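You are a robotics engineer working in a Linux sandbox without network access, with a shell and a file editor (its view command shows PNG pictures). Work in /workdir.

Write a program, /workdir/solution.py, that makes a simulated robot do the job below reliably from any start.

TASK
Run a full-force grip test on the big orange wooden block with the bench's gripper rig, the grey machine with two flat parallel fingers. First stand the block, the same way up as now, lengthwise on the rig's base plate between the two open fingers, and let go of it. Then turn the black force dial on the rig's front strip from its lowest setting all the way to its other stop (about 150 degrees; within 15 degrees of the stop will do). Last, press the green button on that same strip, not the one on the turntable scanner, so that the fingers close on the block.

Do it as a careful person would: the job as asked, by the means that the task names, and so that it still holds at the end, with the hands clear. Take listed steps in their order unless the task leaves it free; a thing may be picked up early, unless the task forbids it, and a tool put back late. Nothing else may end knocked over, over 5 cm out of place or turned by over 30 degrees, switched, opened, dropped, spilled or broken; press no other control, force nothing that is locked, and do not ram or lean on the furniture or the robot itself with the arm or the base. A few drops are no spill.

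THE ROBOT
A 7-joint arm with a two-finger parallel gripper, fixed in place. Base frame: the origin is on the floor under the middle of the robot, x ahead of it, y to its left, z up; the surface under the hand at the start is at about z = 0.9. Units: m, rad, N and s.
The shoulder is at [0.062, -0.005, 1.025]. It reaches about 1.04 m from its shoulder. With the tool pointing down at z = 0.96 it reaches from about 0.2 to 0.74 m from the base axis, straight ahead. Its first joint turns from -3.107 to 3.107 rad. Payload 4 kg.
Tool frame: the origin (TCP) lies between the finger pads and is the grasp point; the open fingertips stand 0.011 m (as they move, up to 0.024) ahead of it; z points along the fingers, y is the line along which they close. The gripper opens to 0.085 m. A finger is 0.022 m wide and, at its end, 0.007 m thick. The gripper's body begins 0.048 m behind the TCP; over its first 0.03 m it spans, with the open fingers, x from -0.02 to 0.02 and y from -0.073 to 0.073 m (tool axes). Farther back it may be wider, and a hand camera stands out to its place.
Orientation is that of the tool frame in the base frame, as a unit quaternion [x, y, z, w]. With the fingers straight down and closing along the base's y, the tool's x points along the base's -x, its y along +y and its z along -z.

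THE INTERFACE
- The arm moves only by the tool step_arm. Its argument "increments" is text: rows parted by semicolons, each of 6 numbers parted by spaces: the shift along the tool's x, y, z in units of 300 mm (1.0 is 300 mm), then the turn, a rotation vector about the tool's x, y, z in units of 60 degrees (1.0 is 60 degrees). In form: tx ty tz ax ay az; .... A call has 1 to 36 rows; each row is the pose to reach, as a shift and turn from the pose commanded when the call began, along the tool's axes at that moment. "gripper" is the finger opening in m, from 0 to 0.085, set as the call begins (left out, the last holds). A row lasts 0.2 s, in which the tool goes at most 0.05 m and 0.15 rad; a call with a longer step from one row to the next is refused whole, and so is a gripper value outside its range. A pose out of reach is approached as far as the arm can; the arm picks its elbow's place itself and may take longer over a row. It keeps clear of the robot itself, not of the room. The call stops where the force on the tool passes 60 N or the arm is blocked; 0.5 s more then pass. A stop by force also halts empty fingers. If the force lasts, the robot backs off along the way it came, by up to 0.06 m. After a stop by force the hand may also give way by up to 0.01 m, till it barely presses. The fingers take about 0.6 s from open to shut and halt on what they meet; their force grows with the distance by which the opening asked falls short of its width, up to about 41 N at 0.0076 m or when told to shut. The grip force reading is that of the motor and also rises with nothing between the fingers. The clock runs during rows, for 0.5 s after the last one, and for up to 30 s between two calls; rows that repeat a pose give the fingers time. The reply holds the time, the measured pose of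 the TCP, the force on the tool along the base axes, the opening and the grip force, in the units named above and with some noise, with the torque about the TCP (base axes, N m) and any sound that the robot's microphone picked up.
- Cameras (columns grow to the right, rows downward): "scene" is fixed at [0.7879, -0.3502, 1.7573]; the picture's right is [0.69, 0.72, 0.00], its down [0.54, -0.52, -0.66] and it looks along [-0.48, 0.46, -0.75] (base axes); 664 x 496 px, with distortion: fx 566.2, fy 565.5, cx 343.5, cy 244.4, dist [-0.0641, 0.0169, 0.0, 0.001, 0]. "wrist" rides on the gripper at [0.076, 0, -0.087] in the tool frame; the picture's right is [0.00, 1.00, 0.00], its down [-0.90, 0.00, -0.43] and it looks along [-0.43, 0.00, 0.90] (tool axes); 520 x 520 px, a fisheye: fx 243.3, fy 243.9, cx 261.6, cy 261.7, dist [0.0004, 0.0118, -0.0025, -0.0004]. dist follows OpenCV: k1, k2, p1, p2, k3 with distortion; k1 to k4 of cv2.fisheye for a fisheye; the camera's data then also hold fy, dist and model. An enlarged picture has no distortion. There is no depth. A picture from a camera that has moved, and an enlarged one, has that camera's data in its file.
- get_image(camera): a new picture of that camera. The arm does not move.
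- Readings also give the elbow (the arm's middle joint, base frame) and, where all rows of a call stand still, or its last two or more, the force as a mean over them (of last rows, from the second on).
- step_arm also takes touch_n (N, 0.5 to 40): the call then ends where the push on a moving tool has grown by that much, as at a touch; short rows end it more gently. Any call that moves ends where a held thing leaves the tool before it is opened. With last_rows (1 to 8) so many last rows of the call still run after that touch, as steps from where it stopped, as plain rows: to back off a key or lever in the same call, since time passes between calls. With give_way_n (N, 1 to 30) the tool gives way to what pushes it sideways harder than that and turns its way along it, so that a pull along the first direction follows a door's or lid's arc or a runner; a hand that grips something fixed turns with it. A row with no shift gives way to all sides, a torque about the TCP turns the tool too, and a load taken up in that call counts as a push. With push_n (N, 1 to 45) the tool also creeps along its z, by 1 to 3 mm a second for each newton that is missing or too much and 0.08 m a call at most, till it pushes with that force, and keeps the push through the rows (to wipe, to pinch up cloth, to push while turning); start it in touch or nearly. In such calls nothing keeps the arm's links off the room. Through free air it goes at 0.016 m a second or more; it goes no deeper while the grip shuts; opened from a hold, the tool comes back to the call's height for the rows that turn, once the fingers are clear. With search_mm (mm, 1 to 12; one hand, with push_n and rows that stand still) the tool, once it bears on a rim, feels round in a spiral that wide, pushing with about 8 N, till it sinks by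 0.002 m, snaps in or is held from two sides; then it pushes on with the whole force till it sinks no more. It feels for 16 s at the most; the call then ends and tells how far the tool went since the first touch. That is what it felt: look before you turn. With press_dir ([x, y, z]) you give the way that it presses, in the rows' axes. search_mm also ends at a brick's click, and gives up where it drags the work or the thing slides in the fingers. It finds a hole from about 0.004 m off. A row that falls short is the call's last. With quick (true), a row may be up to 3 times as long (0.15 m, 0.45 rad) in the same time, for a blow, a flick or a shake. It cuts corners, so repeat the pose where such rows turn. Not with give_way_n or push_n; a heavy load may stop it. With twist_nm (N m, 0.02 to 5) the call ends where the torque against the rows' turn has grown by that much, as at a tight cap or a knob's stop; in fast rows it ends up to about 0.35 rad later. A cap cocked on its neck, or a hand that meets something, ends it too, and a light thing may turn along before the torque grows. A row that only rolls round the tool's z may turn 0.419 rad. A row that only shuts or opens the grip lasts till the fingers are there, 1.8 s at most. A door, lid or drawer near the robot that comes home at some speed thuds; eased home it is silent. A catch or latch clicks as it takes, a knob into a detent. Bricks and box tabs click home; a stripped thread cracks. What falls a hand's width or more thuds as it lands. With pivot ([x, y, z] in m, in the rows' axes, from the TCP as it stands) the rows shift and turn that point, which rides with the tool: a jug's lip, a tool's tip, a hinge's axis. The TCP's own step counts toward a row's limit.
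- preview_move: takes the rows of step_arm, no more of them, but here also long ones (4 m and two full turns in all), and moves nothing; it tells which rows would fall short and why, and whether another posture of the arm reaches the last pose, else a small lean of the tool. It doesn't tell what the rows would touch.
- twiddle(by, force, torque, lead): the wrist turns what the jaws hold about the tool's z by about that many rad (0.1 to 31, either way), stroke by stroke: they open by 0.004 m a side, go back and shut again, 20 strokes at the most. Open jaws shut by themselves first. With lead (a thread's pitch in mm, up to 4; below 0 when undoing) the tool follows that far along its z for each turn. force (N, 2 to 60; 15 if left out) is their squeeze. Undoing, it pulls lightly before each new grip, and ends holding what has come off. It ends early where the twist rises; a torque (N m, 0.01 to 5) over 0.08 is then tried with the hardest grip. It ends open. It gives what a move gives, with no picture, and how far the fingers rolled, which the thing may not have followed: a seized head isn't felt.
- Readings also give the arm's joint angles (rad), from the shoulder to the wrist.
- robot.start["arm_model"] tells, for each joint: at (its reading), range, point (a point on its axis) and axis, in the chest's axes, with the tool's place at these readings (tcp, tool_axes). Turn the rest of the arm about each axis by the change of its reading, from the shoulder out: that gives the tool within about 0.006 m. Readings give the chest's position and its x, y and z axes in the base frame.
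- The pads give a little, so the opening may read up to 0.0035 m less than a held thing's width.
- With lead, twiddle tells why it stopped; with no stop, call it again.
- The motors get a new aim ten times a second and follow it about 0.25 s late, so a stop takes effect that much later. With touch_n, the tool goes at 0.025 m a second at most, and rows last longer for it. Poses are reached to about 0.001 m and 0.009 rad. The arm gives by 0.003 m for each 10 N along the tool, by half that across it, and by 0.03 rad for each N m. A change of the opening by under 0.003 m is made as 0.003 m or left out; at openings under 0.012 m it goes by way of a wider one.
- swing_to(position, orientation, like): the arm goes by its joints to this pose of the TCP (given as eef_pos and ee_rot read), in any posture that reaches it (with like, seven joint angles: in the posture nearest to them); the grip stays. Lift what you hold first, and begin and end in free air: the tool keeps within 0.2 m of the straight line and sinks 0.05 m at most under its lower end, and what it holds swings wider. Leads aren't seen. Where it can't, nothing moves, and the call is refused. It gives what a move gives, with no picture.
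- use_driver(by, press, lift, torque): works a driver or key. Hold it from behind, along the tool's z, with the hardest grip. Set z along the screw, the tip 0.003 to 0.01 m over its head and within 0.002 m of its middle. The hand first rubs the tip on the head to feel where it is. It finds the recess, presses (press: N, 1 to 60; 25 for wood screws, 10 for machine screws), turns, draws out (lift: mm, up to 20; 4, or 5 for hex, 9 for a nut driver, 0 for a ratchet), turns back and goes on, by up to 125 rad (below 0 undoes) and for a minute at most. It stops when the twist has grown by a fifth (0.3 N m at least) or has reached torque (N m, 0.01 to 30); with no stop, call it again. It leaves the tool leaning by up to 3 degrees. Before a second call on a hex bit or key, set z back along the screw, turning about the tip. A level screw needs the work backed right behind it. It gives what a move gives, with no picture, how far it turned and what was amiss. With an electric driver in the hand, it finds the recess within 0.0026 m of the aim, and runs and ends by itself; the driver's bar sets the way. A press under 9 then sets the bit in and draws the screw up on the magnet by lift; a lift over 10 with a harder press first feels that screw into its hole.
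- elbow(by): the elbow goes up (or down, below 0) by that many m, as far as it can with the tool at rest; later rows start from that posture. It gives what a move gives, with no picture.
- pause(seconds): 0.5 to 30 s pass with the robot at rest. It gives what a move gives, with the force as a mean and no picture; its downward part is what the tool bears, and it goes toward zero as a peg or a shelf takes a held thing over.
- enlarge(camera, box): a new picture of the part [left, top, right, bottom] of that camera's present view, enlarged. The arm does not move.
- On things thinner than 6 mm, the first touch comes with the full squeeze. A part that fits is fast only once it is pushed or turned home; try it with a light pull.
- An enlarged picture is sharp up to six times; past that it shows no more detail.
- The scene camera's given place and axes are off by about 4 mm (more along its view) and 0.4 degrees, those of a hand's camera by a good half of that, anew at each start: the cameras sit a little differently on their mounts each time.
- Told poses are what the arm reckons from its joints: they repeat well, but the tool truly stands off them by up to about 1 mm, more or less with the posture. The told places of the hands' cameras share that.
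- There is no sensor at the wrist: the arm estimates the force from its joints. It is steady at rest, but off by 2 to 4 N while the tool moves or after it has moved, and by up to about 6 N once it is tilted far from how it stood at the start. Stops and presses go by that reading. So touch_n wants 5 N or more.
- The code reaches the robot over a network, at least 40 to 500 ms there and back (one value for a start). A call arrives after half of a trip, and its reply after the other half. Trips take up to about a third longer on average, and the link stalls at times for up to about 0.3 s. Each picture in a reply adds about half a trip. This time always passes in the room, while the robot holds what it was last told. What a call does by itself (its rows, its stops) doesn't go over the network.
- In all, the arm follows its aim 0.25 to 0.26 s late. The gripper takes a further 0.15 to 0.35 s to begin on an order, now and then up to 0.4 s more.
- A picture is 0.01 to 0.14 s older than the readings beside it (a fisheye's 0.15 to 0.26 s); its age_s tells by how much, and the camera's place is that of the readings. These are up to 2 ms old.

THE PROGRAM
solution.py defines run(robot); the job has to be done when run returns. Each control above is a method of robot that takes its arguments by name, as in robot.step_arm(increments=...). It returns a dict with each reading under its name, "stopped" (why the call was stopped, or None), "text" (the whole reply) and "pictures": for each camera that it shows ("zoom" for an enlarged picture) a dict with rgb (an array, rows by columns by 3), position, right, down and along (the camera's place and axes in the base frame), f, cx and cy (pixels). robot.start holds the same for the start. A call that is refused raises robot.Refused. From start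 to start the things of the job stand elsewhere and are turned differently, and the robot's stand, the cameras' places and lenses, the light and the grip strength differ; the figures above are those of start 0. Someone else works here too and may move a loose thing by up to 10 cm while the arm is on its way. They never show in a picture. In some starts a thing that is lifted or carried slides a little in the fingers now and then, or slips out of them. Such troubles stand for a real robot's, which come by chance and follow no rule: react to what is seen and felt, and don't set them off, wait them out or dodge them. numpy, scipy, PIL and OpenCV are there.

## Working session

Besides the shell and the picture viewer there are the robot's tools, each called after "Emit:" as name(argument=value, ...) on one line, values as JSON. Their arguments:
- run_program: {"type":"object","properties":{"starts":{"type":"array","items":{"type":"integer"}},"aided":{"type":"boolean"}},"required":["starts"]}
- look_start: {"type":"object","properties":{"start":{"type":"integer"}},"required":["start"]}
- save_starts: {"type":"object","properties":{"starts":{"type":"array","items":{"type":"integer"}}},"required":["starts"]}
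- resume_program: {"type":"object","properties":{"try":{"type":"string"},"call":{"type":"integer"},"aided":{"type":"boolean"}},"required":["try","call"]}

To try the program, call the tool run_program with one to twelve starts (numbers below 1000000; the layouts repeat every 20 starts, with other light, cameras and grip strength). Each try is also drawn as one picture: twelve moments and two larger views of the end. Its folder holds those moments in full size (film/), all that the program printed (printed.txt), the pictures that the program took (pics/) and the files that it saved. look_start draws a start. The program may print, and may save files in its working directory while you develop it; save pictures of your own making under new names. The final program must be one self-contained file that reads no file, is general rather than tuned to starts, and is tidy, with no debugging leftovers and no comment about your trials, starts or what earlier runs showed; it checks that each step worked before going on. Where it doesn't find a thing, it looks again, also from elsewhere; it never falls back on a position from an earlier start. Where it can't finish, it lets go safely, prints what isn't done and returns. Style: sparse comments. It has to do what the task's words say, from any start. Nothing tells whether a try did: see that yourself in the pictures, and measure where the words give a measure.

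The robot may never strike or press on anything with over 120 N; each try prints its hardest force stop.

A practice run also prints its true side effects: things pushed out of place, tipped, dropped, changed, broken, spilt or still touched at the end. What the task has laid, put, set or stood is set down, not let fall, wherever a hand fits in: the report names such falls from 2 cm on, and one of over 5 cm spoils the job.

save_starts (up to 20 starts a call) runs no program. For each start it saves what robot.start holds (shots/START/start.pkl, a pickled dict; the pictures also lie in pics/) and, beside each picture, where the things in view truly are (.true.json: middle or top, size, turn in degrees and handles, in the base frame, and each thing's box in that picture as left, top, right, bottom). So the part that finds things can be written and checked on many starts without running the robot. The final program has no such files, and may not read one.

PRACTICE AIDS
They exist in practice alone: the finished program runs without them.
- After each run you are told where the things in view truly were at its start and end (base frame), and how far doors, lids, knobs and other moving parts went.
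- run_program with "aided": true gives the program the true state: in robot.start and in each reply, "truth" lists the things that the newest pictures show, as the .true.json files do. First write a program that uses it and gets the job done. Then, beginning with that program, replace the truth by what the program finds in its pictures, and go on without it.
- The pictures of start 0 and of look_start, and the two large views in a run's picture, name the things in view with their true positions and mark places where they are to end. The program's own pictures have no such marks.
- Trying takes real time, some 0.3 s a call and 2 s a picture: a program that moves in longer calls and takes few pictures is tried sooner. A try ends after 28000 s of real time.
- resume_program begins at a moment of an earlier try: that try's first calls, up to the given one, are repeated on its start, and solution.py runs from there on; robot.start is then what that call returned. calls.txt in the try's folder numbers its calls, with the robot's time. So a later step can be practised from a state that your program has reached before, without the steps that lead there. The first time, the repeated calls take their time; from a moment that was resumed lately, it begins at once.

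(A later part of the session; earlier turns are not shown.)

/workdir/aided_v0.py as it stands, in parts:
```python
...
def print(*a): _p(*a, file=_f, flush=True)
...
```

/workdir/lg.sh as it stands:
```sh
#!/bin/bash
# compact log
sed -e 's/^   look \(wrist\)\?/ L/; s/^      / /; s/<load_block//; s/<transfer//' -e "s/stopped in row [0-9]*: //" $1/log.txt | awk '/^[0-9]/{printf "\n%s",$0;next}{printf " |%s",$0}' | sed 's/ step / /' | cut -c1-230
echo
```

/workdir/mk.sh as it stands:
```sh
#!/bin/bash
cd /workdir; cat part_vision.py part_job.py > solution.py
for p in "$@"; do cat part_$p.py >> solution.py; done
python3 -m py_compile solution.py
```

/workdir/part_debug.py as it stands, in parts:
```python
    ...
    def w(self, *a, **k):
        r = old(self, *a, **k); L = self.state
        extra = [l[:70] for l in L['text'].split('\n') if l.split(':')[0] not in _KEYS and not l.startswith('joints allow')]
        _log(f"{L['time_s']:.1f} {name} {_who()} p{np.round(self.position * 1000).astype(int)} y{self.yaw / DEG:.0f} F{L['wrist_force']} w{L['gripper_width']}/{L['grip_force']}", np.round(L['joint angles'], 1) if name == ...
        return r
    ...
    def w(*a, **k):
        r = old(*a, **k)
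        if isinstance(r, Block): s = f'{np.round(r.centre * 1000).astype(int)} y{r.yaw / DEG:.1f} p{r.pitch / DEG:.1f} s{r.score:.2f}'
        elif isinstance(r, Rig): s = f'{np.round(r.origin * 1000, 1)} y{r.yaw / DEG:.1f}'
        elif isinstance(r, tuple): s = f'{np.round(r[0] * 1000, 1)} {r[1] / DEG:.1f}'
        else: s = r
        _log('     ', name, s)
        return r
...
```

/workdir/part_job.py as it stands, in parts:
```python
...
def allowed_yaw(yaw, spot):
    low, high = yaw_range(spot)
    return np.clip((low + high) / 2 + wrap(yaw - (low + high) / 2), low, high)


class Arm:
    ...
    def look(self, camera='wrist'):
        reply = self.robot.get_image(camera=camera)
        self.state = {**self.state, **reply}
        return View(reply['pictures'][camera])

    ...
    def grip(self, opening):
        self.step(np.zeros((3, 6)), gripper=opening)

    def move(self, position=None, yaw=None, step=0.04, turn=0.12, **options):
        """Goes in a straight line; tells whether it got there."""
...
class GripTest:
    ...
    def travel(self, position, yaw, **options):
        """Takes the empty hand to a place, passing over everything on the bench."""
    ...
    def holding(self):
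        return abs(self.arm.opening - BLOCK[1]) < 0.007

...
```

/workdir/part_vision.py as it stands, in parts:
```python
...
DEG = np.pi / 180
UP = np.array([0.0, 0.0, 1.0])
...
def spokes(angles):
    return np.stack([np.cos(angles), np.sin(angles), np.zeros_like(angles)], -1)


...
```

Emit:
run_program(starts=[4,6,7,9,11,12,13,14,16,17,18,19], aided=true)

```text
start 4: the program ran to its end; ended at 88 s after 56 calls; force stops 0; side effects: none; picture: runs/006_start4/film.png
truly, at the start (base frame, m): wooden block middle [0.47, -0.12, 0.946], turned 127.0 degrees; gripper test bed top [0.576, 0.32, 0.912], turned 180.0 degrees; grip force dial middle [0.461, 0.23, 0.945], turned to -75.0 degrees (shut -75.0, open 75.0); close button middle [0.471, 0.435, 0.936], slid to -0.0 (shut 0.0, open 0.004); open button middle [0.471, 0.37, 0.936], slid to -0.0 (shut 0.0, open 0.004); gripper finger middle [0.608, 0.257, 0.947], slid to 0.0 (shut 0.0, open 0.05); gripper finger middle [0.608, 0.383, 0.947], slid to 0.0 (shut 0.0, open 0.05)
truly, at the end (base frame, m): wooden block middle [0.576, 0.32, 0.959], turned 180.0 degrees; grip force dial middle [0.461, 0.23, 0.945], turned to 74.9 degrees (shut -75.0, open 75.0); close button middle [0.471, 0.435, 0.936], slid to -0.0 (shut 0.0, open 0.004); open button middle [0.471, 0.37, 0.936], slid to -0.0 (shut 0.0, open 0.004); gripper finger middle [0.608, 0.358, 0.947], slid to 0.0245 (shut 0.0, open 0.05); gripper finger middle [0.608, 0.281, 0.947], slid to 0.0245 (shut 0.0, open 0.05)
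truly, parts that move: grip force dial turns from -75 (shut) to 75 (open) degrees: -75 at the start, -75 to 74.9 on the way, 74.9 at the end; close button slides from 0 (shut) to 4 (open) mm: -0 at the start, -0 to 3.4 on the way, -0 at the end; open button slides from 0 (shut) to 4 (open) mm: -0 at the start, -0 to -0 on the way, -0 at the end; gripper finger slides from 0 (shut) to 50 (open) mm: 0 at the start, 0 to 24.5 on the way, 24.5 at the end; scan button slides from 0 (shut) to 4 (open) mm: -0 at the start, -0 to -0 on the way, -0 at the end; scanner turntable turns from 0 (shut) to 360 (open) degrees: 0 at the start, 0 to 0 on the way, 0 at the end
Done: the block is in the rig, the dial is at its stop and the fingers are closed.

start 6: the program ran to its end; ended at 126 s after 57 calls; force stops 0; side effects: none; picture: runs/006_start6/film.png
truly, at the start (base frame, m): wooden block middle [0.485, 0.048, 0.946], turned 4.0 degrees; gripper test bed top [0.576, 0.27, 0.912], turned 180.0 degrees; grip force dial middle [0.461, 0.18, 0.945], turned to -75.0 degrees (shut -75.0, open 75.0); close button middle [0.471, 0.385, 0.936], slid to -0.0 (shut 0.0, open 0.004); scan button middle [0.591, -0.195, 0.951], slid to -0.0 (shut 0.0, open 0.004); scanner turntable middle [0.721, -0.11, 0.952], turned to 0.0 degrees (shut 0.0, open 360.0)
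truly, at the end (base frame, m): wooden block middle [0.575, 0.27, 0.959], turned 180.0 degrees; grip force dial middle [0.461, 0.18, 0.945], turned to 74.4 degrees (shut -75.0, open 75.0); close button middle [0.471, 0.385, 0.936], slid to -0.0 (shut 0.0, open 0.004); open button middle [0.471, 0.32, 0.936], slid to -0.0 (shut 0.0, open 0.004); gripper finger middle [0.608, 0.231, 0.947], slid to 0.0245 (shut 0.0, open 0.05); gripper finger middle [0.608, 0.308, 0.947], slid to 0.0245 (shut 0.0, open 0.05)
truly, parts that move: grip force dial turns from -75 (shut) to 75 (open) degrees: -75 at the start, -75 to 74.4 on the way, 74.4 at the end; close button slides from 0 (shut) to 4 (open) mm: -0 at the start, -0 to 3.4 on the way, -0 at the end; scan button slides from 0 (shut) to 4 (open) mm: -0 at the start, -0 to -0 on the way, -0 at the end; scanner turntable turns from 0 (shut) to 360 (open) degrees: 0 at the start, 0 to 0 on the way, 0 at the end; open button slides from 0 (shut) to 4 (open) mm: -0 at the start, -0 to -0 on the way, -0 at the end; gripper finger slides from 0 (shut) to 50 (open) mm: 0 at the start, 0 to 24.5 on the way, 24.5 at the end
Done: the block is in the rig, the dial is at its stop and the fingers are closed.

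start 7: the program ran to its end; ended at 104 s after 53 calls; force stops 0; side effects: none; picture: runs/006_start7/film.png
truly, at the start (base frame, m): wooden block middle [0.454, -0.015, 0.946], turned 56.0 degrees; gripper test bed top [0.526, 0.27, 0.912], turned 180.0 degrees; grip force dial middle [0.411, 0.18, 0.945], turned to -75.0 degrees (shut -75.0, open 75.0); close button middle [0.421, 0.385, 0.936], slid to -0.0 (shut 0.0, open 0.004); open button middle [0.421, 0.32, 0.936], slid to -0.0 (shut 0.0, open 0.004); gripper finger middle [0.558, 0.207, 0.947], slid to 0.0 (shut 0.0, open 0.05); gripper finger middle [0.558, 0.333, 0.947], slid to 0.0 (shut 0.0, open 0.05)
truly, at the end (base frame, m): wooden block middle [0.525, 0.27, 0.959], turned 180.0 degrees; grip force dial middle [0.411, 0.18, 0.945], turned to 73.6 degrees (shut -75.0, open 75.0); close button middle [0.421, 0.385, 0.936], slid to -0.0 (shut 0.0, open 0.004); open button middle [0.421, 0.32, 0.936], slid to -0.0 (shut 0.0, open 0.004); gripper finger middle [0.558, 0.231, 0.947], slid to 0.0245 (shut 0.0, open 0.05); gripper finger middle [0.558, 0.308, 0.947], slid to 0.0245 (shut 0.0, open 0.05)
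truly, parts that move: grip force dial turns from -75 (shut) to 75 (open) degrees: -75 at the start, -75 to 73.6 on the way, 73.6 at the end; close button slides from 0 (shut) to 4 (open) mm: -0 at the start, -0 to 3.5 on the way, -0 at the end; open button slides from 0 (shut) to 4 (open) mm: -0 at the start, -0 to -0 on the way, -0 at the end; gripper finger slides from 0 (shut) to 50 (open) mm: 0 at the start, 0 to 24.5 on the way, 24.5 at the end; scan button slides from 0 (shut) to 4 (open) mm: -0 at the start, -0 to -0 on the way, -0 at the end; scanner turntable turns from 0 (shut) to 360 (open) degrees: 0 at the start, 0 to 0 on the way, 0 at the end
Done: the block is in the rig, the dial is at its stop and the fingers are closed.

start 9: the program crashed; ended at 131 s after 80 calls; force stops 0; side effects: block tipped; wooden block was let fall 3 cm into its place; picture: runs/006_start9/film.png
truly, at the start (base frame, m): wooden block middle [0.554, -0.1, 0.946], turned -116.0 degrees; gripper test bed top [0.626, 0.27, 0.912], turned 180.0 degrees; grip force dial middle [0.511, 0.18, 0.945], turned to -75.0 degrees (shut -75.0, open 75.0); close button middle [0.521, 0.385, 0.936], slid to -0.0 (shut 0.0, open 0.004); open button middle [0.521, 0.32, 0.936], slid to -0.0 (shut 0.0, open 0.004)
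truly, at the end (base frame, m): wooden block middle [0.507, -0.074, 0.927], turned -117.0 degrees; gripper test bed top [0.626, 0.27, 0.912], turned 180.0 degrees; grip force dial middle [0.511, 0.18, 0.945], turned to -75.0 degrees (shut -75.0, open 75.0); close button middle [0.521, 0.385, 0.936], slid to -0.0 (shut 0.0, open 0.004); open button middle [0.521, 0.32, 0.936], slid to -0.0 (shut 0.0, open 0.004); gripper finger middle [0.658, 0.333, 0.947], slid to 0.0 (shut 0.0, open 0.05); gripper finger middle [0.658, 0.207, 0.947], slid to 0.0 (shut 0.0, open 0.05)
truly, parts that move: grip force dial turns from -75 (shut) to 75 (open) degrees: -75 at the start, -75 to -75 on the way, -75 at the end; close button slides from 0 (shut) to 4 (open) mm: -0 at the start, -0 to -0 on the way, -0 at the end; open button slides from 0 (shut) to 4 (open) mm: -0 at the start, -0 to -0 on the way, -0 at the end; gripper finger slides from 0 (shut) to 50 (open) mm: 0 at the start, 0 to 0 on the way, 0 at the end; scan button slides from 0 (shut) to 4 (open) mm: -0 at the start, -0 to -0 on the way, -0 at the end; scanner turntable turns from 0 (shut) to 360 (open) degrees: 0 at the start, 0 to 0 on the way, 0 at the end; left workbench drawer slides from 0 (shut) to 465 (open) mm: 0 at the start, 0 to 0 on the way, 0 at the end
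Not done: stand the block in the rig, turn the dial to its stop, close the fingers (the block was not found standing upright within reach).
Traceback (most recent call last):
  File "solution.py", line 670, in run
    step()
    ~~~~^^
  File "solution.py", line 581, in load_block
    block = self.locate_block()
  File "solution.py", line 467, in locate_block
    raise Unfinished('the block was not found standing upright within reach')
<run_path>.Unfinished: the block was not found standing upright within reach

During handling of the above exception, another exception occurred:

Traceback (most recent call last):
  File "solution.py", line 673, in run
    test.let_go()
    ~~~~~~~~~~~^^
  File "solution.py", line 661, in let_go
    self.release()
    ~~~~~~~~~~~~^^
  File "solution.py", line 493, in release
    self.arm.grip(max(0.069, self.arm.opening))
    ~~~~~~~~~~~~~^^^^^^^^^^^^^^^^^^^^^^^^^^^^^^
  File "solution.py", line 351, in grip
    self.step(np.zeros((3, 6)), gripper=opening)
    ~~~~~~~~~^^^^^^^^^^^^^^^^^^^^^^^^^^^^^^^^^^^
  File "solution.py", line 692, in w
    r = old(self, *a, **k); L = self.state
  File "solution.py", line 348, in step
    self.state = self.robot.step_arm(increments=text, **options)
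                 ~~~~~~~~~~~~~~~~~~~^^^^^^^^^^^^^^^^^^^^^^^^^^^^
Refused: 0.0852 is not a number from 0 to 0.085

start 11: the program ran to its end; ended at 99 s after 56 calls; force stops 0; side effects: none; picture: runs/006_start11/film.png
truly, at the start (base frame, m): wooden block middle [0.394, -0.032, 0.946], turned -46.0 degrees; gripper test bed top [0.526, 0.32, 0.912], turned 180.0 degrees; grip force dial middle [0.411, 0.23, 0.945], turned to -75.0 degrees (shut -75.0, open 75.0); close button middle [0.421, 0.435, 0.936], slid to -0.0 (shut 0.0, open 0.004); open button middle [0.421, 0.37, 0.936], slid to -0.0 (shut 0.0, open 0.004); gripper finger middle [0.558, 0.257, 0.947], slid to 0.0 (shut 0.0, open 0.05); gripper finger middle [0.558, 0.383, 0.947], slid to 0.0 (shut 0.0, open 0.05); scan button middle [0.541, -0.145, 0.951], slid to -0.0 (shut 0.0, open 0.004)
truly, at the end (base frame, m): wooden block middle [0.525, 0.32, 0.959], turned 0.0 degrees; grip force dial middle [0.411, 0.23, 0.945], turned to 74.3 degrees (shut -75.0, open 75.0); close button middle [0.421, 0.435, 0.936], slid to -0.0 (shut 0.0, open 0.004); open button middle [0.421, 0.37, 0.936], slid to -0.0 (shut 0.0, open 0.004); gripper finger middle [0.558, 0.358, 0.947], slid to 0.0245 (shut 0.0, open 0.05); gripper finger middle [0.558, 0.281, 0.947], slid to 0.0245 (shut 0.0, open 0.05)
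truly, parts that move: grip force dial turns from -75 (shut) to 75 (open) degrees: -75 at the start, -75 to 74.4 on the way, 74.3 at the end; close button slides from 0 (shut) to 4 (open) mm: -0 at the start, -0 to 3.5 on the way, -0 at the end; open button slides from 0 (shut) to 4 (open) mm: -0 at the start, -0 to -0 on the way, -0 at the end; gripper finger slides from 0 (shut) to 50 (open) mm: 0 at the start, 0 to 24.5 on the way, 24.5 at the end; scan button slides from 0 (shut) to 4 (open) mm: -0 at the start, -0 to -0 on the way, -0 at the end; scanner turntable turns from 0 (shut) to 360 (open) degrees: 0 at the start, 0 to 0 on the way, 0 at the end
Done: the block is in the rig, the dial is at its stop and the fingers are closed.

start 12: the program ran to its end; ended at 99 s after 57 calls; force stops 0; side effects: none; picture: runs/006_start12/film.png
truly, at the start (base frame, m): wooden block middle [0.453, -0.092, 0.946], turned 11.0 degrees; gripper test bed top [0.576, 0.37, 0.912], turned 180.0 degrees; grip force dial middle [0.461, 0.28, 0.945], turned to -75.0 degrees (shut -75.0, open 75.0); close button middle [0.471, 0.485, 0.936], slid to -0.0 (shut 0.0, open 0.004); scan button middle [0.591, -0.095, 0.951], slid to -0.0 (shut 0.0, open 0.004); scanner turntable middle [0.721, -0.01, 0.952], turned to 0.0 degrees (shut 0.0, open 360.0); gripper finger middle [0.608, 0.307, 0.947], slid to 0.0 (shut 0.0, open 0.05); open button middle [0.471, 0.42, 0.936], slid to -0.0 (shut 0.0, open 0.004)
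truly, at the end (base frame, m): wooden block middle [0.576, 0.37, 0.959], turned 180.0 degrees; grip force dial middle [0.461, 0.28, 0.945], turned to 73.6 degrees (shut -75.0, open 75.0); close button middle [0.471, 0.485, 0.936], slid to -0.0 (shut 0.0, open 0.004); open button middle [0.471, 0.42, 0.936], slid to -0.0 (shut 0.0, open 0.004); gripper finger middle [0.608, 0.408, 0.947], slid to 0.0245 (shut 0.0, open 0.05); gripper finger middle [0.608, 0.331, 0.947], slid to 0.0245 (shut 0.0, open 0.05)
truly, parts that move: grip force dial turns from -75 (shut) to 75 (open) degrees: -75 at the start, -75 to 73.6 on the way, 73.6 at the end; close button slides from 0 (shut) to 4 (open) mm: -0 at the start, -0 to 3.4 on the way, -0 at the end; scan button slides from 0 (shut) to 4 (open) mm: -0 at the start, -0 to -0 on the way, -0 at the end; scanner turntable turns from 0 (shut) to 360 (open) degrees: 0 at the start, 0 to 0 on the way, 0 at the end; gripper finger slides from 0 (shut) to 50 (open) mm: 0 at the start, 0 to 24.5 on the way, 24.5 at the end; open button slides from 0 (shut) to 4 (open) mm: -0 at the start, -0 to -0 on the way, -0 at the end
Done: the block is in the rig, the dial is at its stop and the fingers are closed.

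start 13: the program ran to its end; ended at 92 s after 54 calls; force stops 0; side effects: none; picture: runs/006_start13/film.png
truly, at the start (base frame, m): wooden block middle [0.494, -0.183, 0.946], turned 45.0 degrees; gripper test bed top [0.576, 0.32, 0.912], turned 180.0 degrees; grip force dial middle [0.461, 0.23, 0.945], turned to -75.0 degrees (shut -75.0, open 75.0); close button middle [0.471, 0.435, 0.936], slid to -0.0 (shut 0.0, open 0.004); open button middle [0.471, 0.37, 0.936], slid to -0.0 (shut 0.0, open 0.004); gripper finger middle [0.608, 0.257, 0.947], slid to 0.0 (shut 0.0, open 0.05); gripper finger middle [0.608, 0.383, 0.947], slid to 0.0 (shut 0.0, open 0.05)
truly, at the end (base frame, m): wooden block middle [0.575, 0.32, 0.959], turned 180.0 degrees; grip force dial middle [0.461, 0.23, 0.945], turned to 73.7 degrees (shut -75.0, open 75.0); close button middle [0.471, 0.435, 0.936], slid to -0.0 (shut 0.0, open 0.004); open button middle [0.471, 0.37, 0.936], slid to -0.0 (shut 0.0, open 0.004); gripper finger middle [0.608, 0.281, 0.947], slid to 0.0245 (shut 0.0, open 0.05); gripper finger middle [0.608, 0.358, 0.947], slid to 0.0245 (shut 0.0, open 0.05)
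truly, parts that move: grip force dial turns from -75 (shut) to 75 (open) degrees: -75 at the start, -75 to 73.8 on the way, 73.7 at the end; close button slides from 0 (shut) to 4 (open) mm: -0 at the start, -0 to 3.5 on the way, -0 at the end; open button slides from 0 (shut) to 4 (open) mm: -0 at the start, -0 to -0 on the way, -0 at the end; gripper finger slides from 0 (shut) to 50 (open) mm: 0 at the start, 0 to 24.5 on the way, 24.5 at the end; scan button slides from 0 (shut) to 4 (open) mm: -0 at the start, -0 to -0 on the way, -0 at the end; scanner turntable turns from 0 (shut) to 360 (open) degrees: 0 at the start, 0 to 0 on the way, 0 at the end; sprung charger contacts slides from 0 (shut) to 2 (open) mm: -0 at the start, -0 to -0 on the way, -0 at the end
Done: the block is in the rig, the dial is at its stop and the fingers are closed.

start 14: the program ran to its end; ended at 107 s after 64 calls; force stops 0; side effects: none; picture: runs/006_start14/film.png
truly, at the start (base frame, m): wooden block middle [0.527, 0.046, 0.946], turned 95.0 degrees; gripper test bed top [0.576, 0.32, 0.912], turned 180.0 degrees; grip force dial middle [0.461, 0.23, 0.945], turned to -75.0 degrees (shut -75.0, open 75.0); close button middle [0.471, 0.435, 0.936], slid to -0.0 (shut 0.0, open 0.004); open button middle [0.471, 0.37, 0.936], slid to -0.0 (shut 0.0, open 0.004)
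truly, at the end (base frame, m): wooden block middle [0.574, 0.32, 0.959], turned 180.0 degrees; grip force dial middle [0.461, 0.23, 0.945], turned to 75.0 degrees (shut -75.0, open 75.0); close button middle [0.471, 0.435, 0.936], slid to -0.0 (shut 0.0, open 0.004); open button middle [0.471, 0.37, 0.936], slid to -0.0 (shut 0.0, open 0.004); gripper finger middle [0.608, 0.281, 0.947], slid to 0.0245 (shut 0.0, open 0.05); gripper finger middle [0.608, 0.358, 0.947], slid to 0.0245 (shut 0.0, open 0.05)
truly, parts that move: grip force dial turns from -75 (shut) to 75 (open) degrees: -75 at the start, -75 to 75 on the way, 75 at the end; close button slides from 0 (shut) to 4 (open) mm: -0 at the start, -0 to 3.5 on the way, -0 at the end; open button slides from 0 (shut) to 4 (open) mm: -0 at the start, -0 to -0 on the way, -0 at the end; gripper finger slides from 0 (shut) to 50 (open) mm: 0 at the start, 0 to 24.5 on the way, 24.5 at the end; scan button slides from 0 (shut) to 4 (open) mm: -0 at the start, -0 to -0 on the way, -0 at the end; scanner turntable turns from 0 (shut) to 360 (open) degrees: 0 at the start, 0 to 0 on the way, 0 at the end
Done: the block is in the rig, the dial is at its stop and the fingers are closed.

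start 16: the program ran to its end; ended at 95 s after 54 calls; force stops 0; side effects: none; picture: runs/006_start16/film.png
truly, at the start (base frame, m): wooden block middle [0.413, -0.169, 0.946], turned 79.0 degrees; gripper test bed top [0.526, 0.27, 0.912], turned 180.0 degrees; grip force dial middle [0.411, 0.18, 0.945], turned to -75.0 degrees (shut -75.0, open 75.0); close button middle [0.421, 0.385, 0.936], slid to -0.0 (shut 0.0, open 0.004); open button middle [0.421, 0.32, 0.936], slid to -0.0 (shut 0.0, open 0.004)
truly, at the end (base frame, m): wooden block middle [0.526, 0.27, 0.959], turned 180.0 degrees; grip force dial middle [0.411, 0.18, 0.945], turned to 73.6 degrees (shut -75.0, open 75.0); close button middle [0.421, 0.385, 0.936], slid to -0.0 (shut 0.0, open 0.004); open button middle [0.421, 0.32, 0.936], slid to -0.0 (shut 0.0, open 0.004); gripper finger middle [0.558, 0.231, 0.947], slid to 0.0245 (shut 0.0, open 0.05); gripper finger middle [0.558, 0.308, 0.947], slid to 0.0245 (shut 0.0, open 0.05)
truly, parts that move: grip force dial turns from -75 (shut) to 75 (open) degrees: -75 at the start, -75 to 73.6 on the way, 73.6 at the end; close button slides from 0 (shut) to 4 (open) mm: -0 at the start, -0 to 3.6 on the way, -0 at the end; open button slides from 0 (shut) to 4 (open) mm: -0 at the start, -0 to -0 on the way, -0 at the end; gripper finger slides from 0 (shut) to 50 (open) mm: 0 at the start, 0 to 24.5 on the way, 24.5 at the end; scan button slides from 0 (shut) to 4 (open) mm: -0 at the start, -0 to -0 on the way, -0 at the end; scanner turntable turns from 0 (shut) to 360 (open) degrees: 0 at the start, 0 to 0 on the way, 0 at the end
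Done: the block is in the rig, the dial is at its stop and the fingers are closed.

start 17: the program crashed; ended at 88 s after 67 calls; force stops 0; side effects: block tipped; picture: runs/006_start17/film.png
truly, at the start (base frame, m): wooden block middle [0.508, -0.092, 0.946], turned 163.0 degrees; gripper test bed top [0.626, 0.32, 0.912], turned 180.0 degrees; grip force dial middle [0.511, 0.23, 0.945], turned to -75.0 degrees (shut -75.0, open 75.0); close button middle [0.521, 0.435, 0.936], slid to -0.0 (shut 0.0, open 0.004); open button middle [0.521, 0.37, 0.936], slid to -0.0 (shut 0.0, open 0.004); gripper finger middle [0.658, 0.257, 0.947], slid to 0.0 (shut 0.0, open 0.05); gripper finger middle [0.658, 0.383, 0.947], slid to 0.0 (shut 0.0, open 0.05)
truly, at the end (base frame, m): wooden block middle [0.505, -0.128, 0.927], turned -130.0 degrees; gripper test bed top [0.626, 0.32, 0.912], turned 180.0 degrees; grip force dial middle [0.511, 0.23, 0.945], turned to -75.0 degrees (shut -75.0, open 75.0); close button middle [0.521, 0.435, 0.936], slid to -0.0 (shut 0.0, open 0.004); open button middle [0.521, 0.37, 0.936], slid to -0.0 (shut 0.0, open 0.004); gripper finger middle [0.658, 0.257, 0.947], slid to 0.0 (shut 0.0, open 0.05); gripper finger middle [0.658, 0.383, 0.947], slid to 0.0 (shut 0.0, open 0.05)
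truly, parts that move: grip force dial turns from -75 (shut) to 75 (open) degrees: -75 at the start, -75 to -75 on the way, -75 at the end; close button slides from 0 (shut) to 4 (open) mm: -0 at the start, -0 to -0 on the way, -0 at the end; open button slides from 0 (shut) to 4 (open) mm: -0 at the start, -0 to -0 on the way, -0 at the end; gripper finger slides from 0 (shut) to 50 (open) mm: 0 at the start, 0 to 0 on the way, 0 at the end; scan button slides from 0 (shut) to 4 (open) mm: -0 at the start, -0 to -0 on the way, -0 at the end; scanner turntable turns from 0 (shut) to 360 (open) degrees: 0 at the start, 0 to 0 on the way, 0 at the end; left workbench drawer slides from 0 (shut) to 465 (open) mm: 0 at the start, 0 to 0 on the way, 0 at the end
Not done: stand the block in the rig, turn the dial to its stop, close the fingers (the block was not found standing upright within reach).
Traceback (most recent call last):
  File "solution.py", line 670, in run
    step()
    ~~~~^^
  File "solution.py", line 581, in load_block
    block = self.locate_block()
  File "solution.py", line 467, in locate_block
    raise Unfinished('the block was not found standing upright within reach')
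<run_path>.Unfinished: the block was not found standing upright within reach

During handling of the above exception, another exception occurred:

Traceback (most recent call last):
  File "solution.py", line 673, in run
    test.let_go()
    ~~~~~~~~~~~^^
  File "solution.py", line 661, in let_go
    self.release()
    ~~~~~~~~~~~~^^
  File "solution.py", line 493, in release
    self.arm.grip(max(0.069, self.arm.opening))
    ~~~~~~~~~~~~~^^^^^^^^^^^^^^^^^^^^^^^^^^^^^^
  File "solution.py", line 351, in grip
    self.step(np.zeros((3, 6)), gripper=opening)
    ~~~~~~~~~^^^^^^^^^^^^^^^^^^^^^^^^^^^^^^^^^^^
  File "solution.py", line 692, in w
    r = old(self, *a, **k); L = self.state
  File "solution.py", line 348, in step
    self.state = self.robot.step_arm(increments=text, **options)
                 ~~~~~~~~~~~~~~~~~~~^^^^^^^^^^^^^^^^^^^^^^^^^^^^
Refused: 0.0852 is not a number from 0 to 0.085

start 18: the program ran to its end; ended at 99 s after 55 calls; force stops 0; side effects: none; picture: runs/006_start18/film.png
truly, at the start (base frame, m): wooden block middle [0.512, 0.145, 0.946], turned 23.0 degrees; gripper test bed top [0.576, 0.37, 0.912], turned 180.0 degrees; grip force dial middle [0.461, 0.28, 0.945], turned to -75.0 degrees (shut -75.0, open 75.0); close button middle [0.471, 0.485, 0.936], slid to -0.0 (shut 0.0, open 0.004); gripper finger middle [0.608, 0.307, 0.947], slid to 0.0 (shut 0.0, open 0.05); scanner turntable middle [0.721, -0.01, 0.952], turned to 0.0 degrees (shut 0.0, open 360.0)
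truly, at the end (base frame, m): wooden block middle [0.575, 0.37, 0.958], turned 180.0 degrees; grip force dial middle [0.461, 0.28, 0.945], turned to 74.6 degrees (shut -75.0, open 75.0); close button middle [0.471, 0.485, 0.936], slid to -0.0 (shut 0.0, open 0.004); open button middle [0.471, 0.42, 0.936], slid to -0.0 (shut 0.0, open 0.004); gripper finger middle [0.608, 0.331, 0.947], slid to 0.0245 (shut 0.0, open 0.05); gripper finger middle [0.608, 0.408, 0.947], slid to 0.0245 (shut 0.0, open 0.05)
truly, parts that move: grip force dial turns from -75 (shut) to 75 (open) degrees: -75 at the start, -75 to 74.6 on the way, 74.6 at the end; close button slides from 0 (shut) to 4 (open) mm: -0 at the start, -0 to 3.5 on the way, -0 at the end; gripper finger slides from 0 (shut) to 50 (open) mm: 0 at the start, 0 to 24.5 on the way, 24.5 at the end; scanner turntable turns from 0 (shut) to 360 (open) degrees: 0 at the start, 0 to 0 on the way, 0 at the end; open button slides from 0 (shut) to 4 (open) mm: -0 at the start, -0 to -0 on the way, -0 at the end; scan button slides from 0 (shut) to 4 (open) mm: -0 at the start, -0 to -0 on the way, -0 at the end
Done: the block is in the rig, the dial is at its stop and the fingers are closed.

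start 19: the program ran to its end; ended at 113 s after 66 calls; force stops 0; side effects: none; picture: runs/006_start19/film.png
truly, at the start (base frame, m): wooden block middle [0.529, -0.056, 0.946], turned 85.0 degrees; gripper test bed top [0.576, 0.32, 0.912], turned 180.0 degrees; grip force dial middle [0.461, 0.23, 0.945], turned to -75.0 degrees (shut -75.0, open 75.0); close button middle [0.471, 0.435, 0.936], slid to -0.0 (shut 0.0, open 0.004); open button middle [0.471, 0.37, 0.936], slid to -0.0 (shut 0.0, open 0.004); gripper finger middle [0.608, 0.257, 0.947], slid to 0.0 (shut 0.0, open 0.05); gripper finger middle [0.608, 0.383, 0.947], slid to 0.0 (shut 0.0, open 0.05)
truly, at the end (base frame, m): wooden block middle [0.574, 0.32, 0.958], turned 180.0 degrees; grip force dial middle [0.461, 0.23, 0.945], turned to 75.0 degrees (shut -75.0, open 75.0); close button middle [0.471, 0.435, 0.936], slid to -0.0 (shut 0.0, open 0.004); open button middle [0.471, 0.37, 0.936], slid to -0.0 (shut 0.0, open 0.004); gripper finger middle [0.608, 0.281, 0.947], slid to 0.0245 (shut 0.0, open 0.05); gripper finger middle [0.608, 0.358, 0.947], slid to 0.0245 (shut 0.0, open 0.05)
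truly, parts that move: grip force dial turns from -75 (shut) to 75 (open) degrees: -75 at the start, -75 to 75 on the way, 75 at the end; close button slides from 0 (shut) to 4 (open) mm: -0 at the start, -0 to 3.5 on the way, -0 at the end; open button slides from 0 (shut) to 4 (open) mm: -0 at the start, -0 to -0 on the way, -0 at the end; gripper finger slides from 0 (shut) to 50 (open) mm: 0 at the start, 0 to 24.5 on the way, 24.5 at the end; scan button slides from 0 (shut) to 4 (open) mm: -0 at the start, -0 to -0 on the way, -0 at the end; scanner turntable turns from 0 (shut) to 360 (open) degrees: 0 at the start, 0 to 0 on the way, 0 at the end
Done: the block is in the rig, the dial is at its stop and the fingers are closed.
```

```bash
cd /workdir && ./lg.sh runs/006_start9 | head -24; ./lg.sh runs/006_start17 | head -16
```

```text
1.8 swing locate_rig p[ 400  200 1170] y-0 F[0.2, 0.1, -0.2] w0.0852/0.2 [ 0.4  0.2 -0.1  1.2  0.   1.7  2.6]  | L [0.554, -0.1, 0.946] -116.0 0 | find_rig [621.4 264.3 912. ] y-2.0
4.7 travel<look_at_rig<locate_rig p[ 551  266 1100] y-2 F[0.0, 1.0, -0.5] w0.0852/0.1   | L [0.554, -0.1, 0.946] -116.0 0 | find_rig [627.8 271.2 912. ] y1.0 | refine_rig [625.  268.3 913.2] y-0.3 | pads_shown [0.013  0.0115] | L 
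10.8 travel<locate_block p[ 553 -102 1056] y-116 F[0.3, 0.5, -0.4] w0.0852/0.1   | L [0.554, -0.1, 0.946] -116.0 0 | find_block [555 -99 946] y63.9 p0.0 s0.99
13.0 pick p[ 555  -99 1056] y-116 F[-0.4, 1.3, 1.1] w0.078/0.0  
17.8 pick p[555 -99 963] y-116 F[1.4, 0.3, 1.3] w0.078/0.1   | L [0.554, -0.1, 0.946] -116.0 0 | track_block [ 555 -100  945] y-116.1 p1.3 s0.90
20.9 grip<pick p[555 -99 963] y-116 F[0.8, -0.1, -0.9] w0.0568/41.7  
22.9 transfer p[ 555  -98 1051] y-116 F[-0.2, 1.4, -0.6] w0.0/31.5  ['the held thing left the tool; the commanded pose is '] | L [0.561, -0.103, 0.946] -116.0 0 | track_block None
26.0 grip<release p[ 555  -98 1051] y-116 F[0.4, 0.8, -1.3] w0.0692/0.1  
27.3 move_to_height<release p[ 555  -98 1061] y-116 F[1.2, 0.1, -0.6] w0.0692/0.1   | L [0.561, -0.103, 0.946] -116.0 0 | find_block [ 563 -100  947] y63.8 p0.0 s0.97
30.0 travel<locate_block p[ 563 -100 1056] y-116 F[0.7, 0.6, -0.7] w0.0852/0.1   | L [0.561, -0.103, 0.946] -116.0 0 | find_block [ 563 -100  947] y63.8 p0.0 s0.97
32.9 pick p[ 563 -100 1056] y-116 F[-0.3, 1.8, -0.4] w0.0784/0.1  
37.7 pick p[ 563 -101  963] y-116 F[0.3, 0.6, 0.5] w0.0784/0.0   | L [0.561, -0.103, 0.946] -116.0 0 | track_block [ 562 -102  945] y-116.1 p1.3 s0.91
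41.2 grip<pick p[ 563 -101  964] y-116 F[-1.0, 0.9, 3.0] w0.0568/41.9  
43.1 transfer p[ 563 -101 1060] y-116 F[0.3, 1.8, 1.4] w0.0452/2.4  ['the held thing left the tool; the commanded pose is '] | L [0.507, -0.074, 0.927] -117.0 90 | track_block None
46.2 grip<release p[ 563 -101 1061] y-116 F[0.0, 0.6, 1.3] w0.0692/0.1  
47.6 move_to_height<release p[ 563 -101 1061] y-116 F[0.1, 0.7, 1.4] w0.0692/0.1   | L [0.507, -0.074, 0.927] -117.0 90 | find_block [527 -80 977] y62.5 p0.0 s0.75
50.4 travel<locate_block p[ 527  -79 1087] y-117 F[1.6, 0.5, -0.1] w0.0852/0.0   | L [0.507, -0.074, 0.927] -117.0 90 | find_block [ 522  -64 1000] y62.4 p0.0 s0.47
52.9 travel<locate_block p[ 522  -64 1110] y-117 F[1.1, -0.6, -0.8] w0.0852/0.1   | L [0.507, -0.074, 0.927] -117.0 90 | find_block [ 520  -58 1011] y62.4 p0.0 s0.51
55.2 travel<locate_block p[ 520  -58 1121] y-118 F[0.7, 1.0, -1.5] w0.0852/0.0   | L [0.507, -0.074, 0.927] -117.0 90 | find_block [ 519  -58 1016] y62.4 p0.0 s0.50
57.8 travel<locate_block p[ 519  -58 1126] y-117 F[0.3, 0.5, -0.1] w0.0852/0.0   | L [0.507, -0.074, 0.927] -117.0 90 | find_block [ 518  -58 1017] y62.5 p0.0 s0.52 | Lscene [0.507, -0.074, 0.927] -117.0 90 | find_block None
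63.0 travel<survey<locate_block p[ 450   51 1151] y-40 F[-0.3, -0.9, 0.3] w0.0852/0.0   | L [0.507, -0.074, 0.927] -117.0 90 | find_block [483 -50 971] y62.0 p0.0 s0.84
67.3 travel<locate_block p[ 484  -51 1080] y-118 F[1.4, 1.8, -0.2] w0.0852/0.0   | L [0.507, -0.074, 0.927] -117.0 90 | find_block [501 -58 998] y62.5 p0.0 s0.50
69.6 travel<locate_block p[ 501  -58 1108] y-118 F[0.7, -0.2, -0.5] w0.0852/0.0   | L [0.507, -0.074, 0.927] -117.0 90 | find_block [ 511  -56 1010] y62.4 p0.0 s0.48

1.2 swing locate_rig p[ 401  200 1170] y-0 F[-1.8, -0.4, 0.4] w0.0852/0.1 [ 0.4  0.2 -0.1  1.2  0.   1.7  2.6]  | L [0.508, -0.092, 0.946] 163.0 0 | find_rig [619.9 319.4 912. ] y-2.0
3.7 travel<look_at_rig<locate_rig p[ 549  322 1100] y-2 F[-1.7, -0.7, -1.0] w0.0852/0.1   | L [0.508, -0.092, 0.946] 163.0 0 | find_rig [624.3 324.5 912. ] y1.0 | refine_rig [621.5 320.8 916.2] y-0.0 | pads_shown [0.0145 0.011 ] |
8.7 travel<locate_block p[ 529   99 1099] y-102 F[-0.7, 0.1, -1.1] w0.0852/0.1  
12.4 travel<locate_block p[ 510 -111 1098] y-196 F[-0.5, -0.6, -2.2] w0.0852/0.1   | L [0.508, -0.092, 0.946] 163.0 0 | find_block [513 -94 954] y163.7 p0.0 s0.91
14.0 travel<locate_block p[ 512  -93 1063] y-196 F[-1.5, 0.0, -0.9] w0.0852/0.0   | L [0.508, -0.092, 0.946] 163.0 0 | find_block [512 -93 952] y163.6 p0.0 s0.95
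15.8 pick p[ 512  -94 1063] y-196 F[-2.6, -1.0, -2.5] w0.078/0.0  
20.5 pick p[512 -92 969] y-197 F[-0.9, -0.1, 0.5] w0.078/0.1   | L [0.508, -0.092, 0.946] 163.0 0 | track_block [511 -93 949] y-196.8 p0.7 s0.89
22.5 grip<pick p[512 -93 969] y-197 F[-1.8, -0.7, 1.7] w0.0547/27.6  
24.3 transfer p[ 511  -93 1064] y-197 F[-2.2, -0.3, -3.9] w0.0547/28.2   | L [0.507, -0.092, 1.042] 163.0 0 | track_block [ 510  -93 1044] y-196.8 p0.7 s0.94
27.1 carry p[ 531  -14 1065] y-142 F[-1.2, -0.3, -0.6] w0.0423/2.4  ['heard: thud', 'the held thing left the tool; the commanded pose is'] | L [0.505, -0.128, 0.927] -130.0 90 | track_block None
29.3 grip<release p[ 531  -14 1065] y-142 F[-1.4, -2.1, -0.6] w0.0692/0.0  
30.3 move_to_height<release p[ 531  -14 1065] y-142 F[-0.6, -1.5, 0.0] w0.0692/0.1   | L [0.505, -0.128, 0.927] -130.0 90 | find_block None | Lscene [0.505, -0.128, 0.927] -130.0 90 | find_block None
35.2 travel<survey<locate_block p[ 450   50 1154] y-40 F[0.7, -2.1, -0.7] w0.0852/0.1   | L [0.505, -0.128, 0.927] -130.0 90 | find_block [ 487 -108  953] y50.1 p0.0 s0.84
39.3 travel<locate_block p[ 486 -108 1063] y-130 F[-2.2, 0.8, 0.5] w0.0852/0.0   | L [0.505, -0.128, 0.927] -130.0 90 | find_block [ 501 -116  991] y50.1 p0.0 s0.61
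41.0 travel<locate_block p[ 500 -115 1101] y-130 F[0.0, -0.3, -2.5] w0.0852/0.1   | L [0.505, -0.128, 0.927] -130.0 90 | find_block [ 543  -75 1007] y50.1 p0.0 s0.42
```

View /workdir/runs/006_start17/film.png

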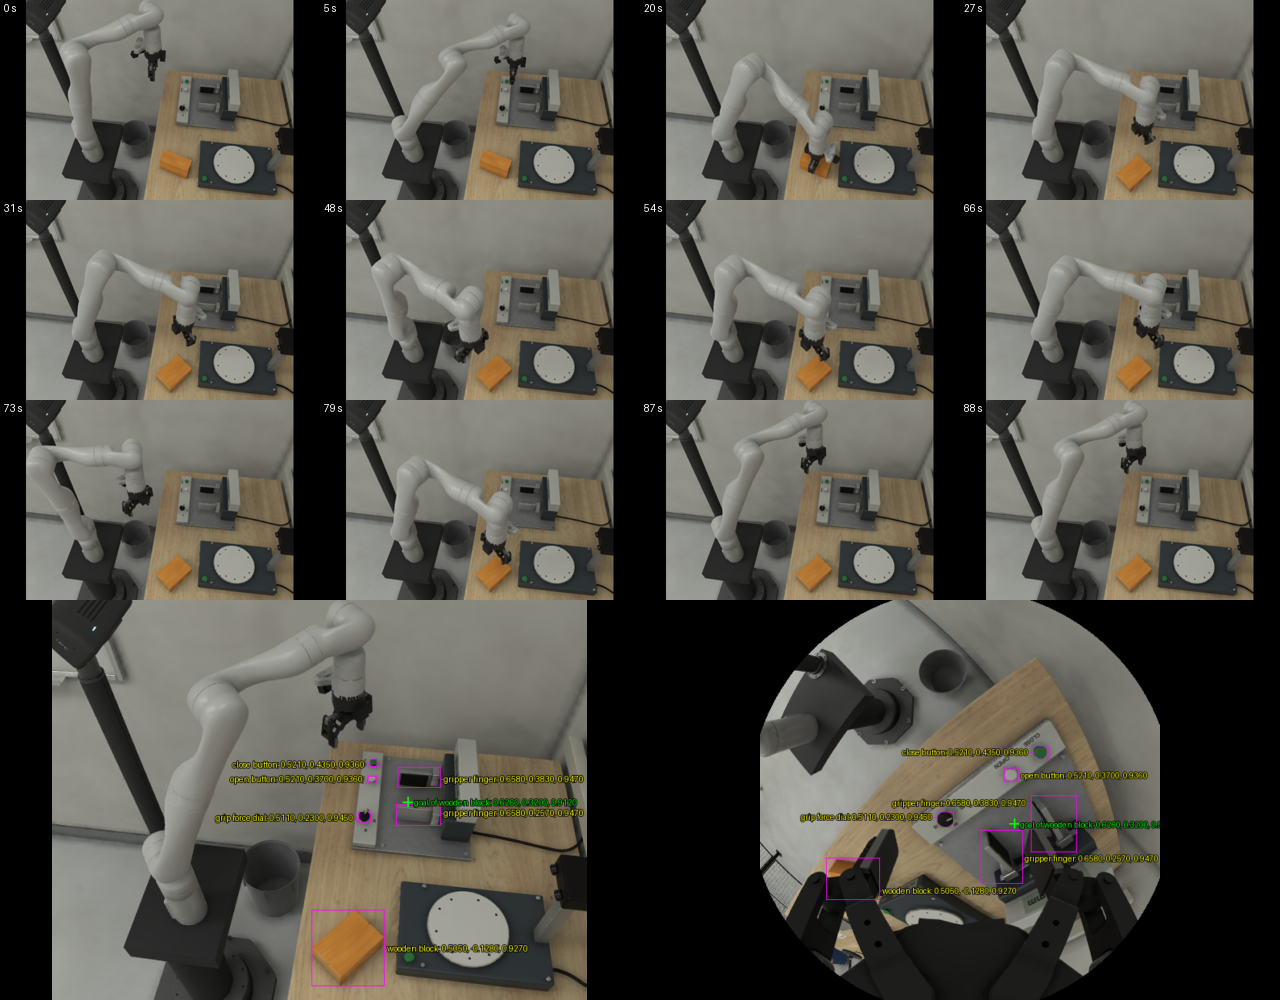

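```bash
cd /workdir && cat > slips.py <<'E'
import sys,re,numpy as np
for run in sys.argv[1:]:
    out=[];p=None;hold=False
    for l in open(run+'/log.txt'):
        m=re.match(r'([\d.]+) step (\S*) p\[(.*?)\] y(\S+) F.*? w([\d.]+)/([\d.]+)(.*)',l)
        if m:
            p=np.array(m[3].split(),float);w=float(m[5]);f=float(m[6])
            if m[2].startswith('grip<pick'): hold=True; out.append(f'| G{w*1000:.1f}/{f:.0f}')
            if 'release' in m[2]: hold=False
            if 'left the tool' in m[7]: out.append(f'OUT({m[2].split("<")[0]},w{w*1000:.0f}{",thud" if "thud" in m[7] else ""})')
        m=re.match(r'   look wrist \[(.*)\] (\S+) (\S+)',l)
        if m and hold:
            c=np.array(eval(m[1]))*1000; out.append(f'{c[2]+46.5-p[2]:.0f}'+(f't{m[3]}' if float(m[3])>1 else ''))
    print(run[5:],' '.join(out))
E
python3 slips.py runs/005_* runs/006_*; cat runs/006_start9/calls.txt | sed -n '10,26p' | cut -c1-160; ls runs/006_start9/film
```

```text
005_start10 | G56.8/41 OUT(transfer,w37) -66 | G56.8/42 30 30 30 30 30 30 30
005_start2 | G55.2/33 28 28 28 28 28 28 28
005_start3 | G59.1/32 34 34 34 34 34 34
006_start11 | G55.6/28 28 28 28 28 28 28
006_start12 | G54.9/34 26 26 24 26 26 12 12
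006_start13 | G56.3/40 28 30 30 30 14 14
006_start14 | G55.5/34 OUT(transfer,w46) -66 | G56.4/34 30 30 30 30 28 30
006_start16 | G54.7/31 22 22 22 22 22 22
006_start17 | G54.7/28 24 OUT(carry,w42,thud) -92t90
006_start18 | G54.8/35 28 28 26 28 28 28 28
006_start19 | G55.9/29 28 28 28 30 28 30
006_start4 | G57.9/32 32 32 30 32 32 32
006_start6 | G54.7/43 24 24 26 24 24 26
006_start7 | G58.0/40 32 32 30 32 30 32
006_start9 | G56.8/42 OUT(transfer,w0) -58 | G56.8/42 OUT(transfer,w45) -86t90
10 18.2 s get_image
11 20.9 s step_arm
12 22.9 s step_arm
13 23.2 s get_image
14 26.0 s step_arm
15 27.3 s step_arm
16 27.6 s get_image
17 30.0 s step_arm
18 30.4 s get_image
19 32.9 s step_arm
20 37.7 s step_arm
21 38.1 s get_image
22 41.2 s step_arm
23 43.1 s step_arm
24 43.5 s get_image
25 46.2 s step_arm
26 47.6 s step_arm
00_0s.png
01_11s.png
02_23s.png
03_38s.png
04_50s.png
05_59s.png
06_67s.png
07_79s.png
08_91s.png
09_107s.png
10_124s.png
11_131s.png
```

```bash
cd /workdir && cat > part_exp.py <<'E'


def truth(arm):
    arm.look()
    t = [t for t in arm.state.get('truth', []) if t['name'] == 'wooden block']
    return (t[0]['centre'], t[0]['yaw'], t[0]['tilt']) if t else None


def run(robot):
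    test = GripTest(robot); arm = test.arm
    arm.grip(0.0)
    print(arm.state['time_s'], arm.position, arm.opening, arm.state['grip_force'], truth(arm))
    robot.enlarge(camera='scene', box=[300, 300, 500, 450])
    for i in range(10):
        arm.move(arm.position + 0.01 * UP)
        print(arm.state['time_s'], arm.position, arm.opening, arm.state['grip_force'], arm.state['stopped'], truth(arm))
        if not test.holding(): break
E
./mk.sh exp
```

```text
(no output)
```

Emit:
resume_program(try="runs/006_start9", call=21, aided=true)

```text
start 9: the program ran to its end; ended at 61 s after 23 calls; force stops 0; side effects: block is still touched; picture: runs/007_start9/film.png
truly, at the start (base frame, m): wooden block middle [0.554, -0.1, 0.946], turned -116.0 degrees; gripper test bed top [0.626, 0.27, 0.912], turned 180.0 degrees; grip force dial middle [0.511, 0.18, 0.945], turned to -75.0 degrees (shut -75.0, open 75.0); close button middle [0.521, 0.385, 0.936], slid to -0.0 (shut 0.0, open 0.004); open button middle [0.521, 0.32, 0.936], slid to -0.0 (shut 0.0, open 0.004)
truly, at the end (base frame, m): wooden block middle [0.562, -0.102, 1.005], turned -116.0 degrees; gripper test bed top [0.626, 0.27, 0.912], turned 180.0 degrees; grip force dial middle [0.511, 0.18, 0.945], turned to -75.0 degrees (shut -75.0, open 75.0); close button middle [0.521, 0.385, 0.936], slid to -0.0 (shut 0.0, open 0.004); scan button middle [0.641, -0.195, 0.951], slid to -0.0 (shut 0.0, open 0.004); scanner turntable middle [0.771, -0.11, 0.952], turned to 0.0 degrees (shut 0.0, open 360.0); battery pack middle [0.761, -0.284, 0.945], turned -94.0 degrees; gripper finger middle [0.658, 0.207, 0.947], slid to 0.0 (shut 0.0, open 0.05); battery pack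 middle [0.761, -0.394, 0.945], turned 95.0 degrees; open button middle [0.521, 0.32, 0.936], slid to -0.0 (shut 0.0, open 0.004)
truly, parts that move: grip force dial turns from -75 (shut) to 75 (open) degrees: -75 at the start, -75 to -75 on the way, -75 at the end; close button slides from 0 (shut) to 4 (open) mm: -0 at the start, -0 to -0 on the way, -0 at the end; open button slides from 0 (shut) to 4 (open) mm: -0 at the start, -0 to -0 on the way, -0 at the end; gripper finger slides from 0 (shut) to 50 (open) mm: 0 at the start, 0 to 0 on the way, 0 at the end; left workbench drawer slides from 0 (shut) to 465 (open) mm: 0 at the start, 0 to 0 on the way, 0 at the end; scan button slides from 0 (shut) to 4 (open) mm: -0 at the start, -0 to -0 on the way, -0 at the end; scanner turntable turns from 0 (shut) to 360 (open) degrees: 0 at the start, 0 to 0 on the way, 0 at the end
40.9 [ 0.5625 -0.1004  0.9635] 0.0564 41.9 ([0.562, -0.103, 0.946], -116.0, 0)
43.4 [ 0.5627 -0.1005  0.9724] 0.0564 41.9 None ([0.562, -0.103, 0.955], -116.0, 1)
45.3 [ 0.5628 -0.1008  0.9831] 0.0564 42.1 None ([0.562, -0.103, 0.966], -116.0, 0)
47.2 [ 0.5628 -0.1009  0.9931] 0.0564 41.5 None ([0.562, -0.103, 0.975], -116.0, 0)
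49.1 [ 0.5632 -0.1008  1.0048] 0.0552 33.2 None ([0.562, -0.103, 0.947], -116.0, 1)
51.0 [ 0.5634 -0.1008  1.0125] 0.0552 42.4 None ([0.562, -0.102, 0.955], -116.0, 1)
52.9 [ 0.5633 -0.1008  1.0231] 0.0552 41.9 None ([0.562, -0.102, 0.965], -116.0, 1)
54.8 [ 0.5632 -0.1003  1.0332] 0.0552 42.3 None ([0.562, -0.102, 0.975], -116.0, 1)
56.7 [ 0.5632 -0.1002  1.0428] 0.0552 42.0 None ([0.562, -0.102, 0.985], -116.0, 1)
58.6 [ 0.5636 -0.1006  1.0526] 0.0552 42.2 None ([0.562, -0.102, 0.995], -116.0, 1)
60.5 [ 0.563  -0.1005  1.0626] 0.0552 42.3 None ([0.562, -0.102, 1.005], -116.0, 1)
```

```bash
cd /workdir && sed -n '8,24p' runs/006_start17/calls.txt | tr '\n' ';'; cat > part_exp.py <<'E'


def run(robot):
    test = GripTest(robot); arm = test.arm
    c = np.array([0.505, -0.128, 0.927]); yaw = -130 * DEG
    for side in (90, -90):
        y = allowed_yaw(yaw + side * DEG, c)
        # camera sits 0.076 behind (-heading) the TCP
        p = c - 0.04 * spokes(np.array(y)); p[2] = 1.0
        test.travel(p, y, gripper=0.085)
        arm.look()
        robot.enlarge(camera='wrist', box=[160, 160, 360, 360])
    y = allowed_yaw(yaw, c)
    test.travel(c + 0.1 * UP, y); arm.look()
E
./mk.sh exp
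```

```text
8 12.4 s step_arm;9 12.5 s get_image;10 14.0 s step_arm;11 14.2 s get_image;12 15.8 s step_arm;13 20.5 s step_arm;14 20.6 s get_image;15 22.5 s step_arm;16 24.3 s step_arm;17 24.4 s get_image;18 27.1 s step_arm;19 27.2 s get_image;20 29.3 s step_arm;21 30.3 s step_arm;22 30.4 s get_image;23 31.0 s get_image;24 35.2 s step_arm;
```

Emit:
resume_program(try="runs/006_start17", call=20, aided=true)

```text
start 17: the program ran to its end; ended at 55 s after 14 calls; force stops 0; side effects: block tipped; picture: runs/008_start17/film.png
truly, at the start (base frame, m): wooden block middle [0.508, -0.092, 0.946], turned 163.0 degrees; gripper test bed top [0.626, 0.32, 0.912], turned 180.0 degrees; grip force dial middle [0.511, 0.23, 0.945], turned to -75.0 degrees (shut -75.0, open 75.0); close button middle [0.521, 0.435, 0.936], slid to -0.0 (shut 0.0, open 0.004); open button middle [0.521, 0.37, 0.936], slid to -0.0 (shut 0.0, open 0.004); gripper finger middle [0.658, 0.257, 0.947], slid to 0.0 (shut 0.0, open 0.05); gripper finger middle [0.658, 0.383, 0.947], slid to 0.0 (shut 0.0, open 0.05)
truly, at the end (base frame, m): wooden block middle [0.505, -0.128, 0.927], turned -130.0 degrees; gripper test bed top [0.626, 0.32, 0.912], turned 180.0 degrees; grip force dial middle [0.511, 0.23, 0.945], turned to -75.0 degrees (shut -75.0, open 75.0); close button middle [0.521, 0.435, 0.936], slid to -0.0 (shut 0.0, open 0.004); scan button middle [0.641, -0.145, 0.951], slid to -0.0 (shut 0.0, open 0.004); scanner turntable middle [0.771, -0.06, 0.952], turned to 0.0 degrees (shut 0.0, open 360.0); battery pack middle [0.761, -0.391, 0.945], turned -94.0 degrees; gripper finger middle [0.658, 0.257, 0.947], slid to 0.0 (shut 0.0, open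 0.05)
truly, parts that move: grip force dial turns from -75 (shut) to 75 (open) degrees: -75 at the start, -75 to -75 on the way, -75 at the end; close button slides from 0 (shut) to 4 (open) mm: -0 at the start, -0 to -0 on the way, -0 at the end; open button slides from 0 (shut) to 4 (open) mm: -0 at the start, -0 to -0 on the way, -0 at the end; gripper finger slides from 0 (shut) to 50 (open) mm: 0 at the start, 0 to 0 on the way, 0 at the end; left workbench drawer slides from 0 (shut) to 465 (open) mm: 0 at the start, 0 to 0 on the way, 0 at the end; scan button slides from 0 (shut) to 4 (open) mm: -0 at the start, -0 to -0 on the way, -0 at the end; scanner turntable turns from 0 (shut) to 360 (open) degrees: 0 at the start, 0 to 0 on the way, 0 at the end
```

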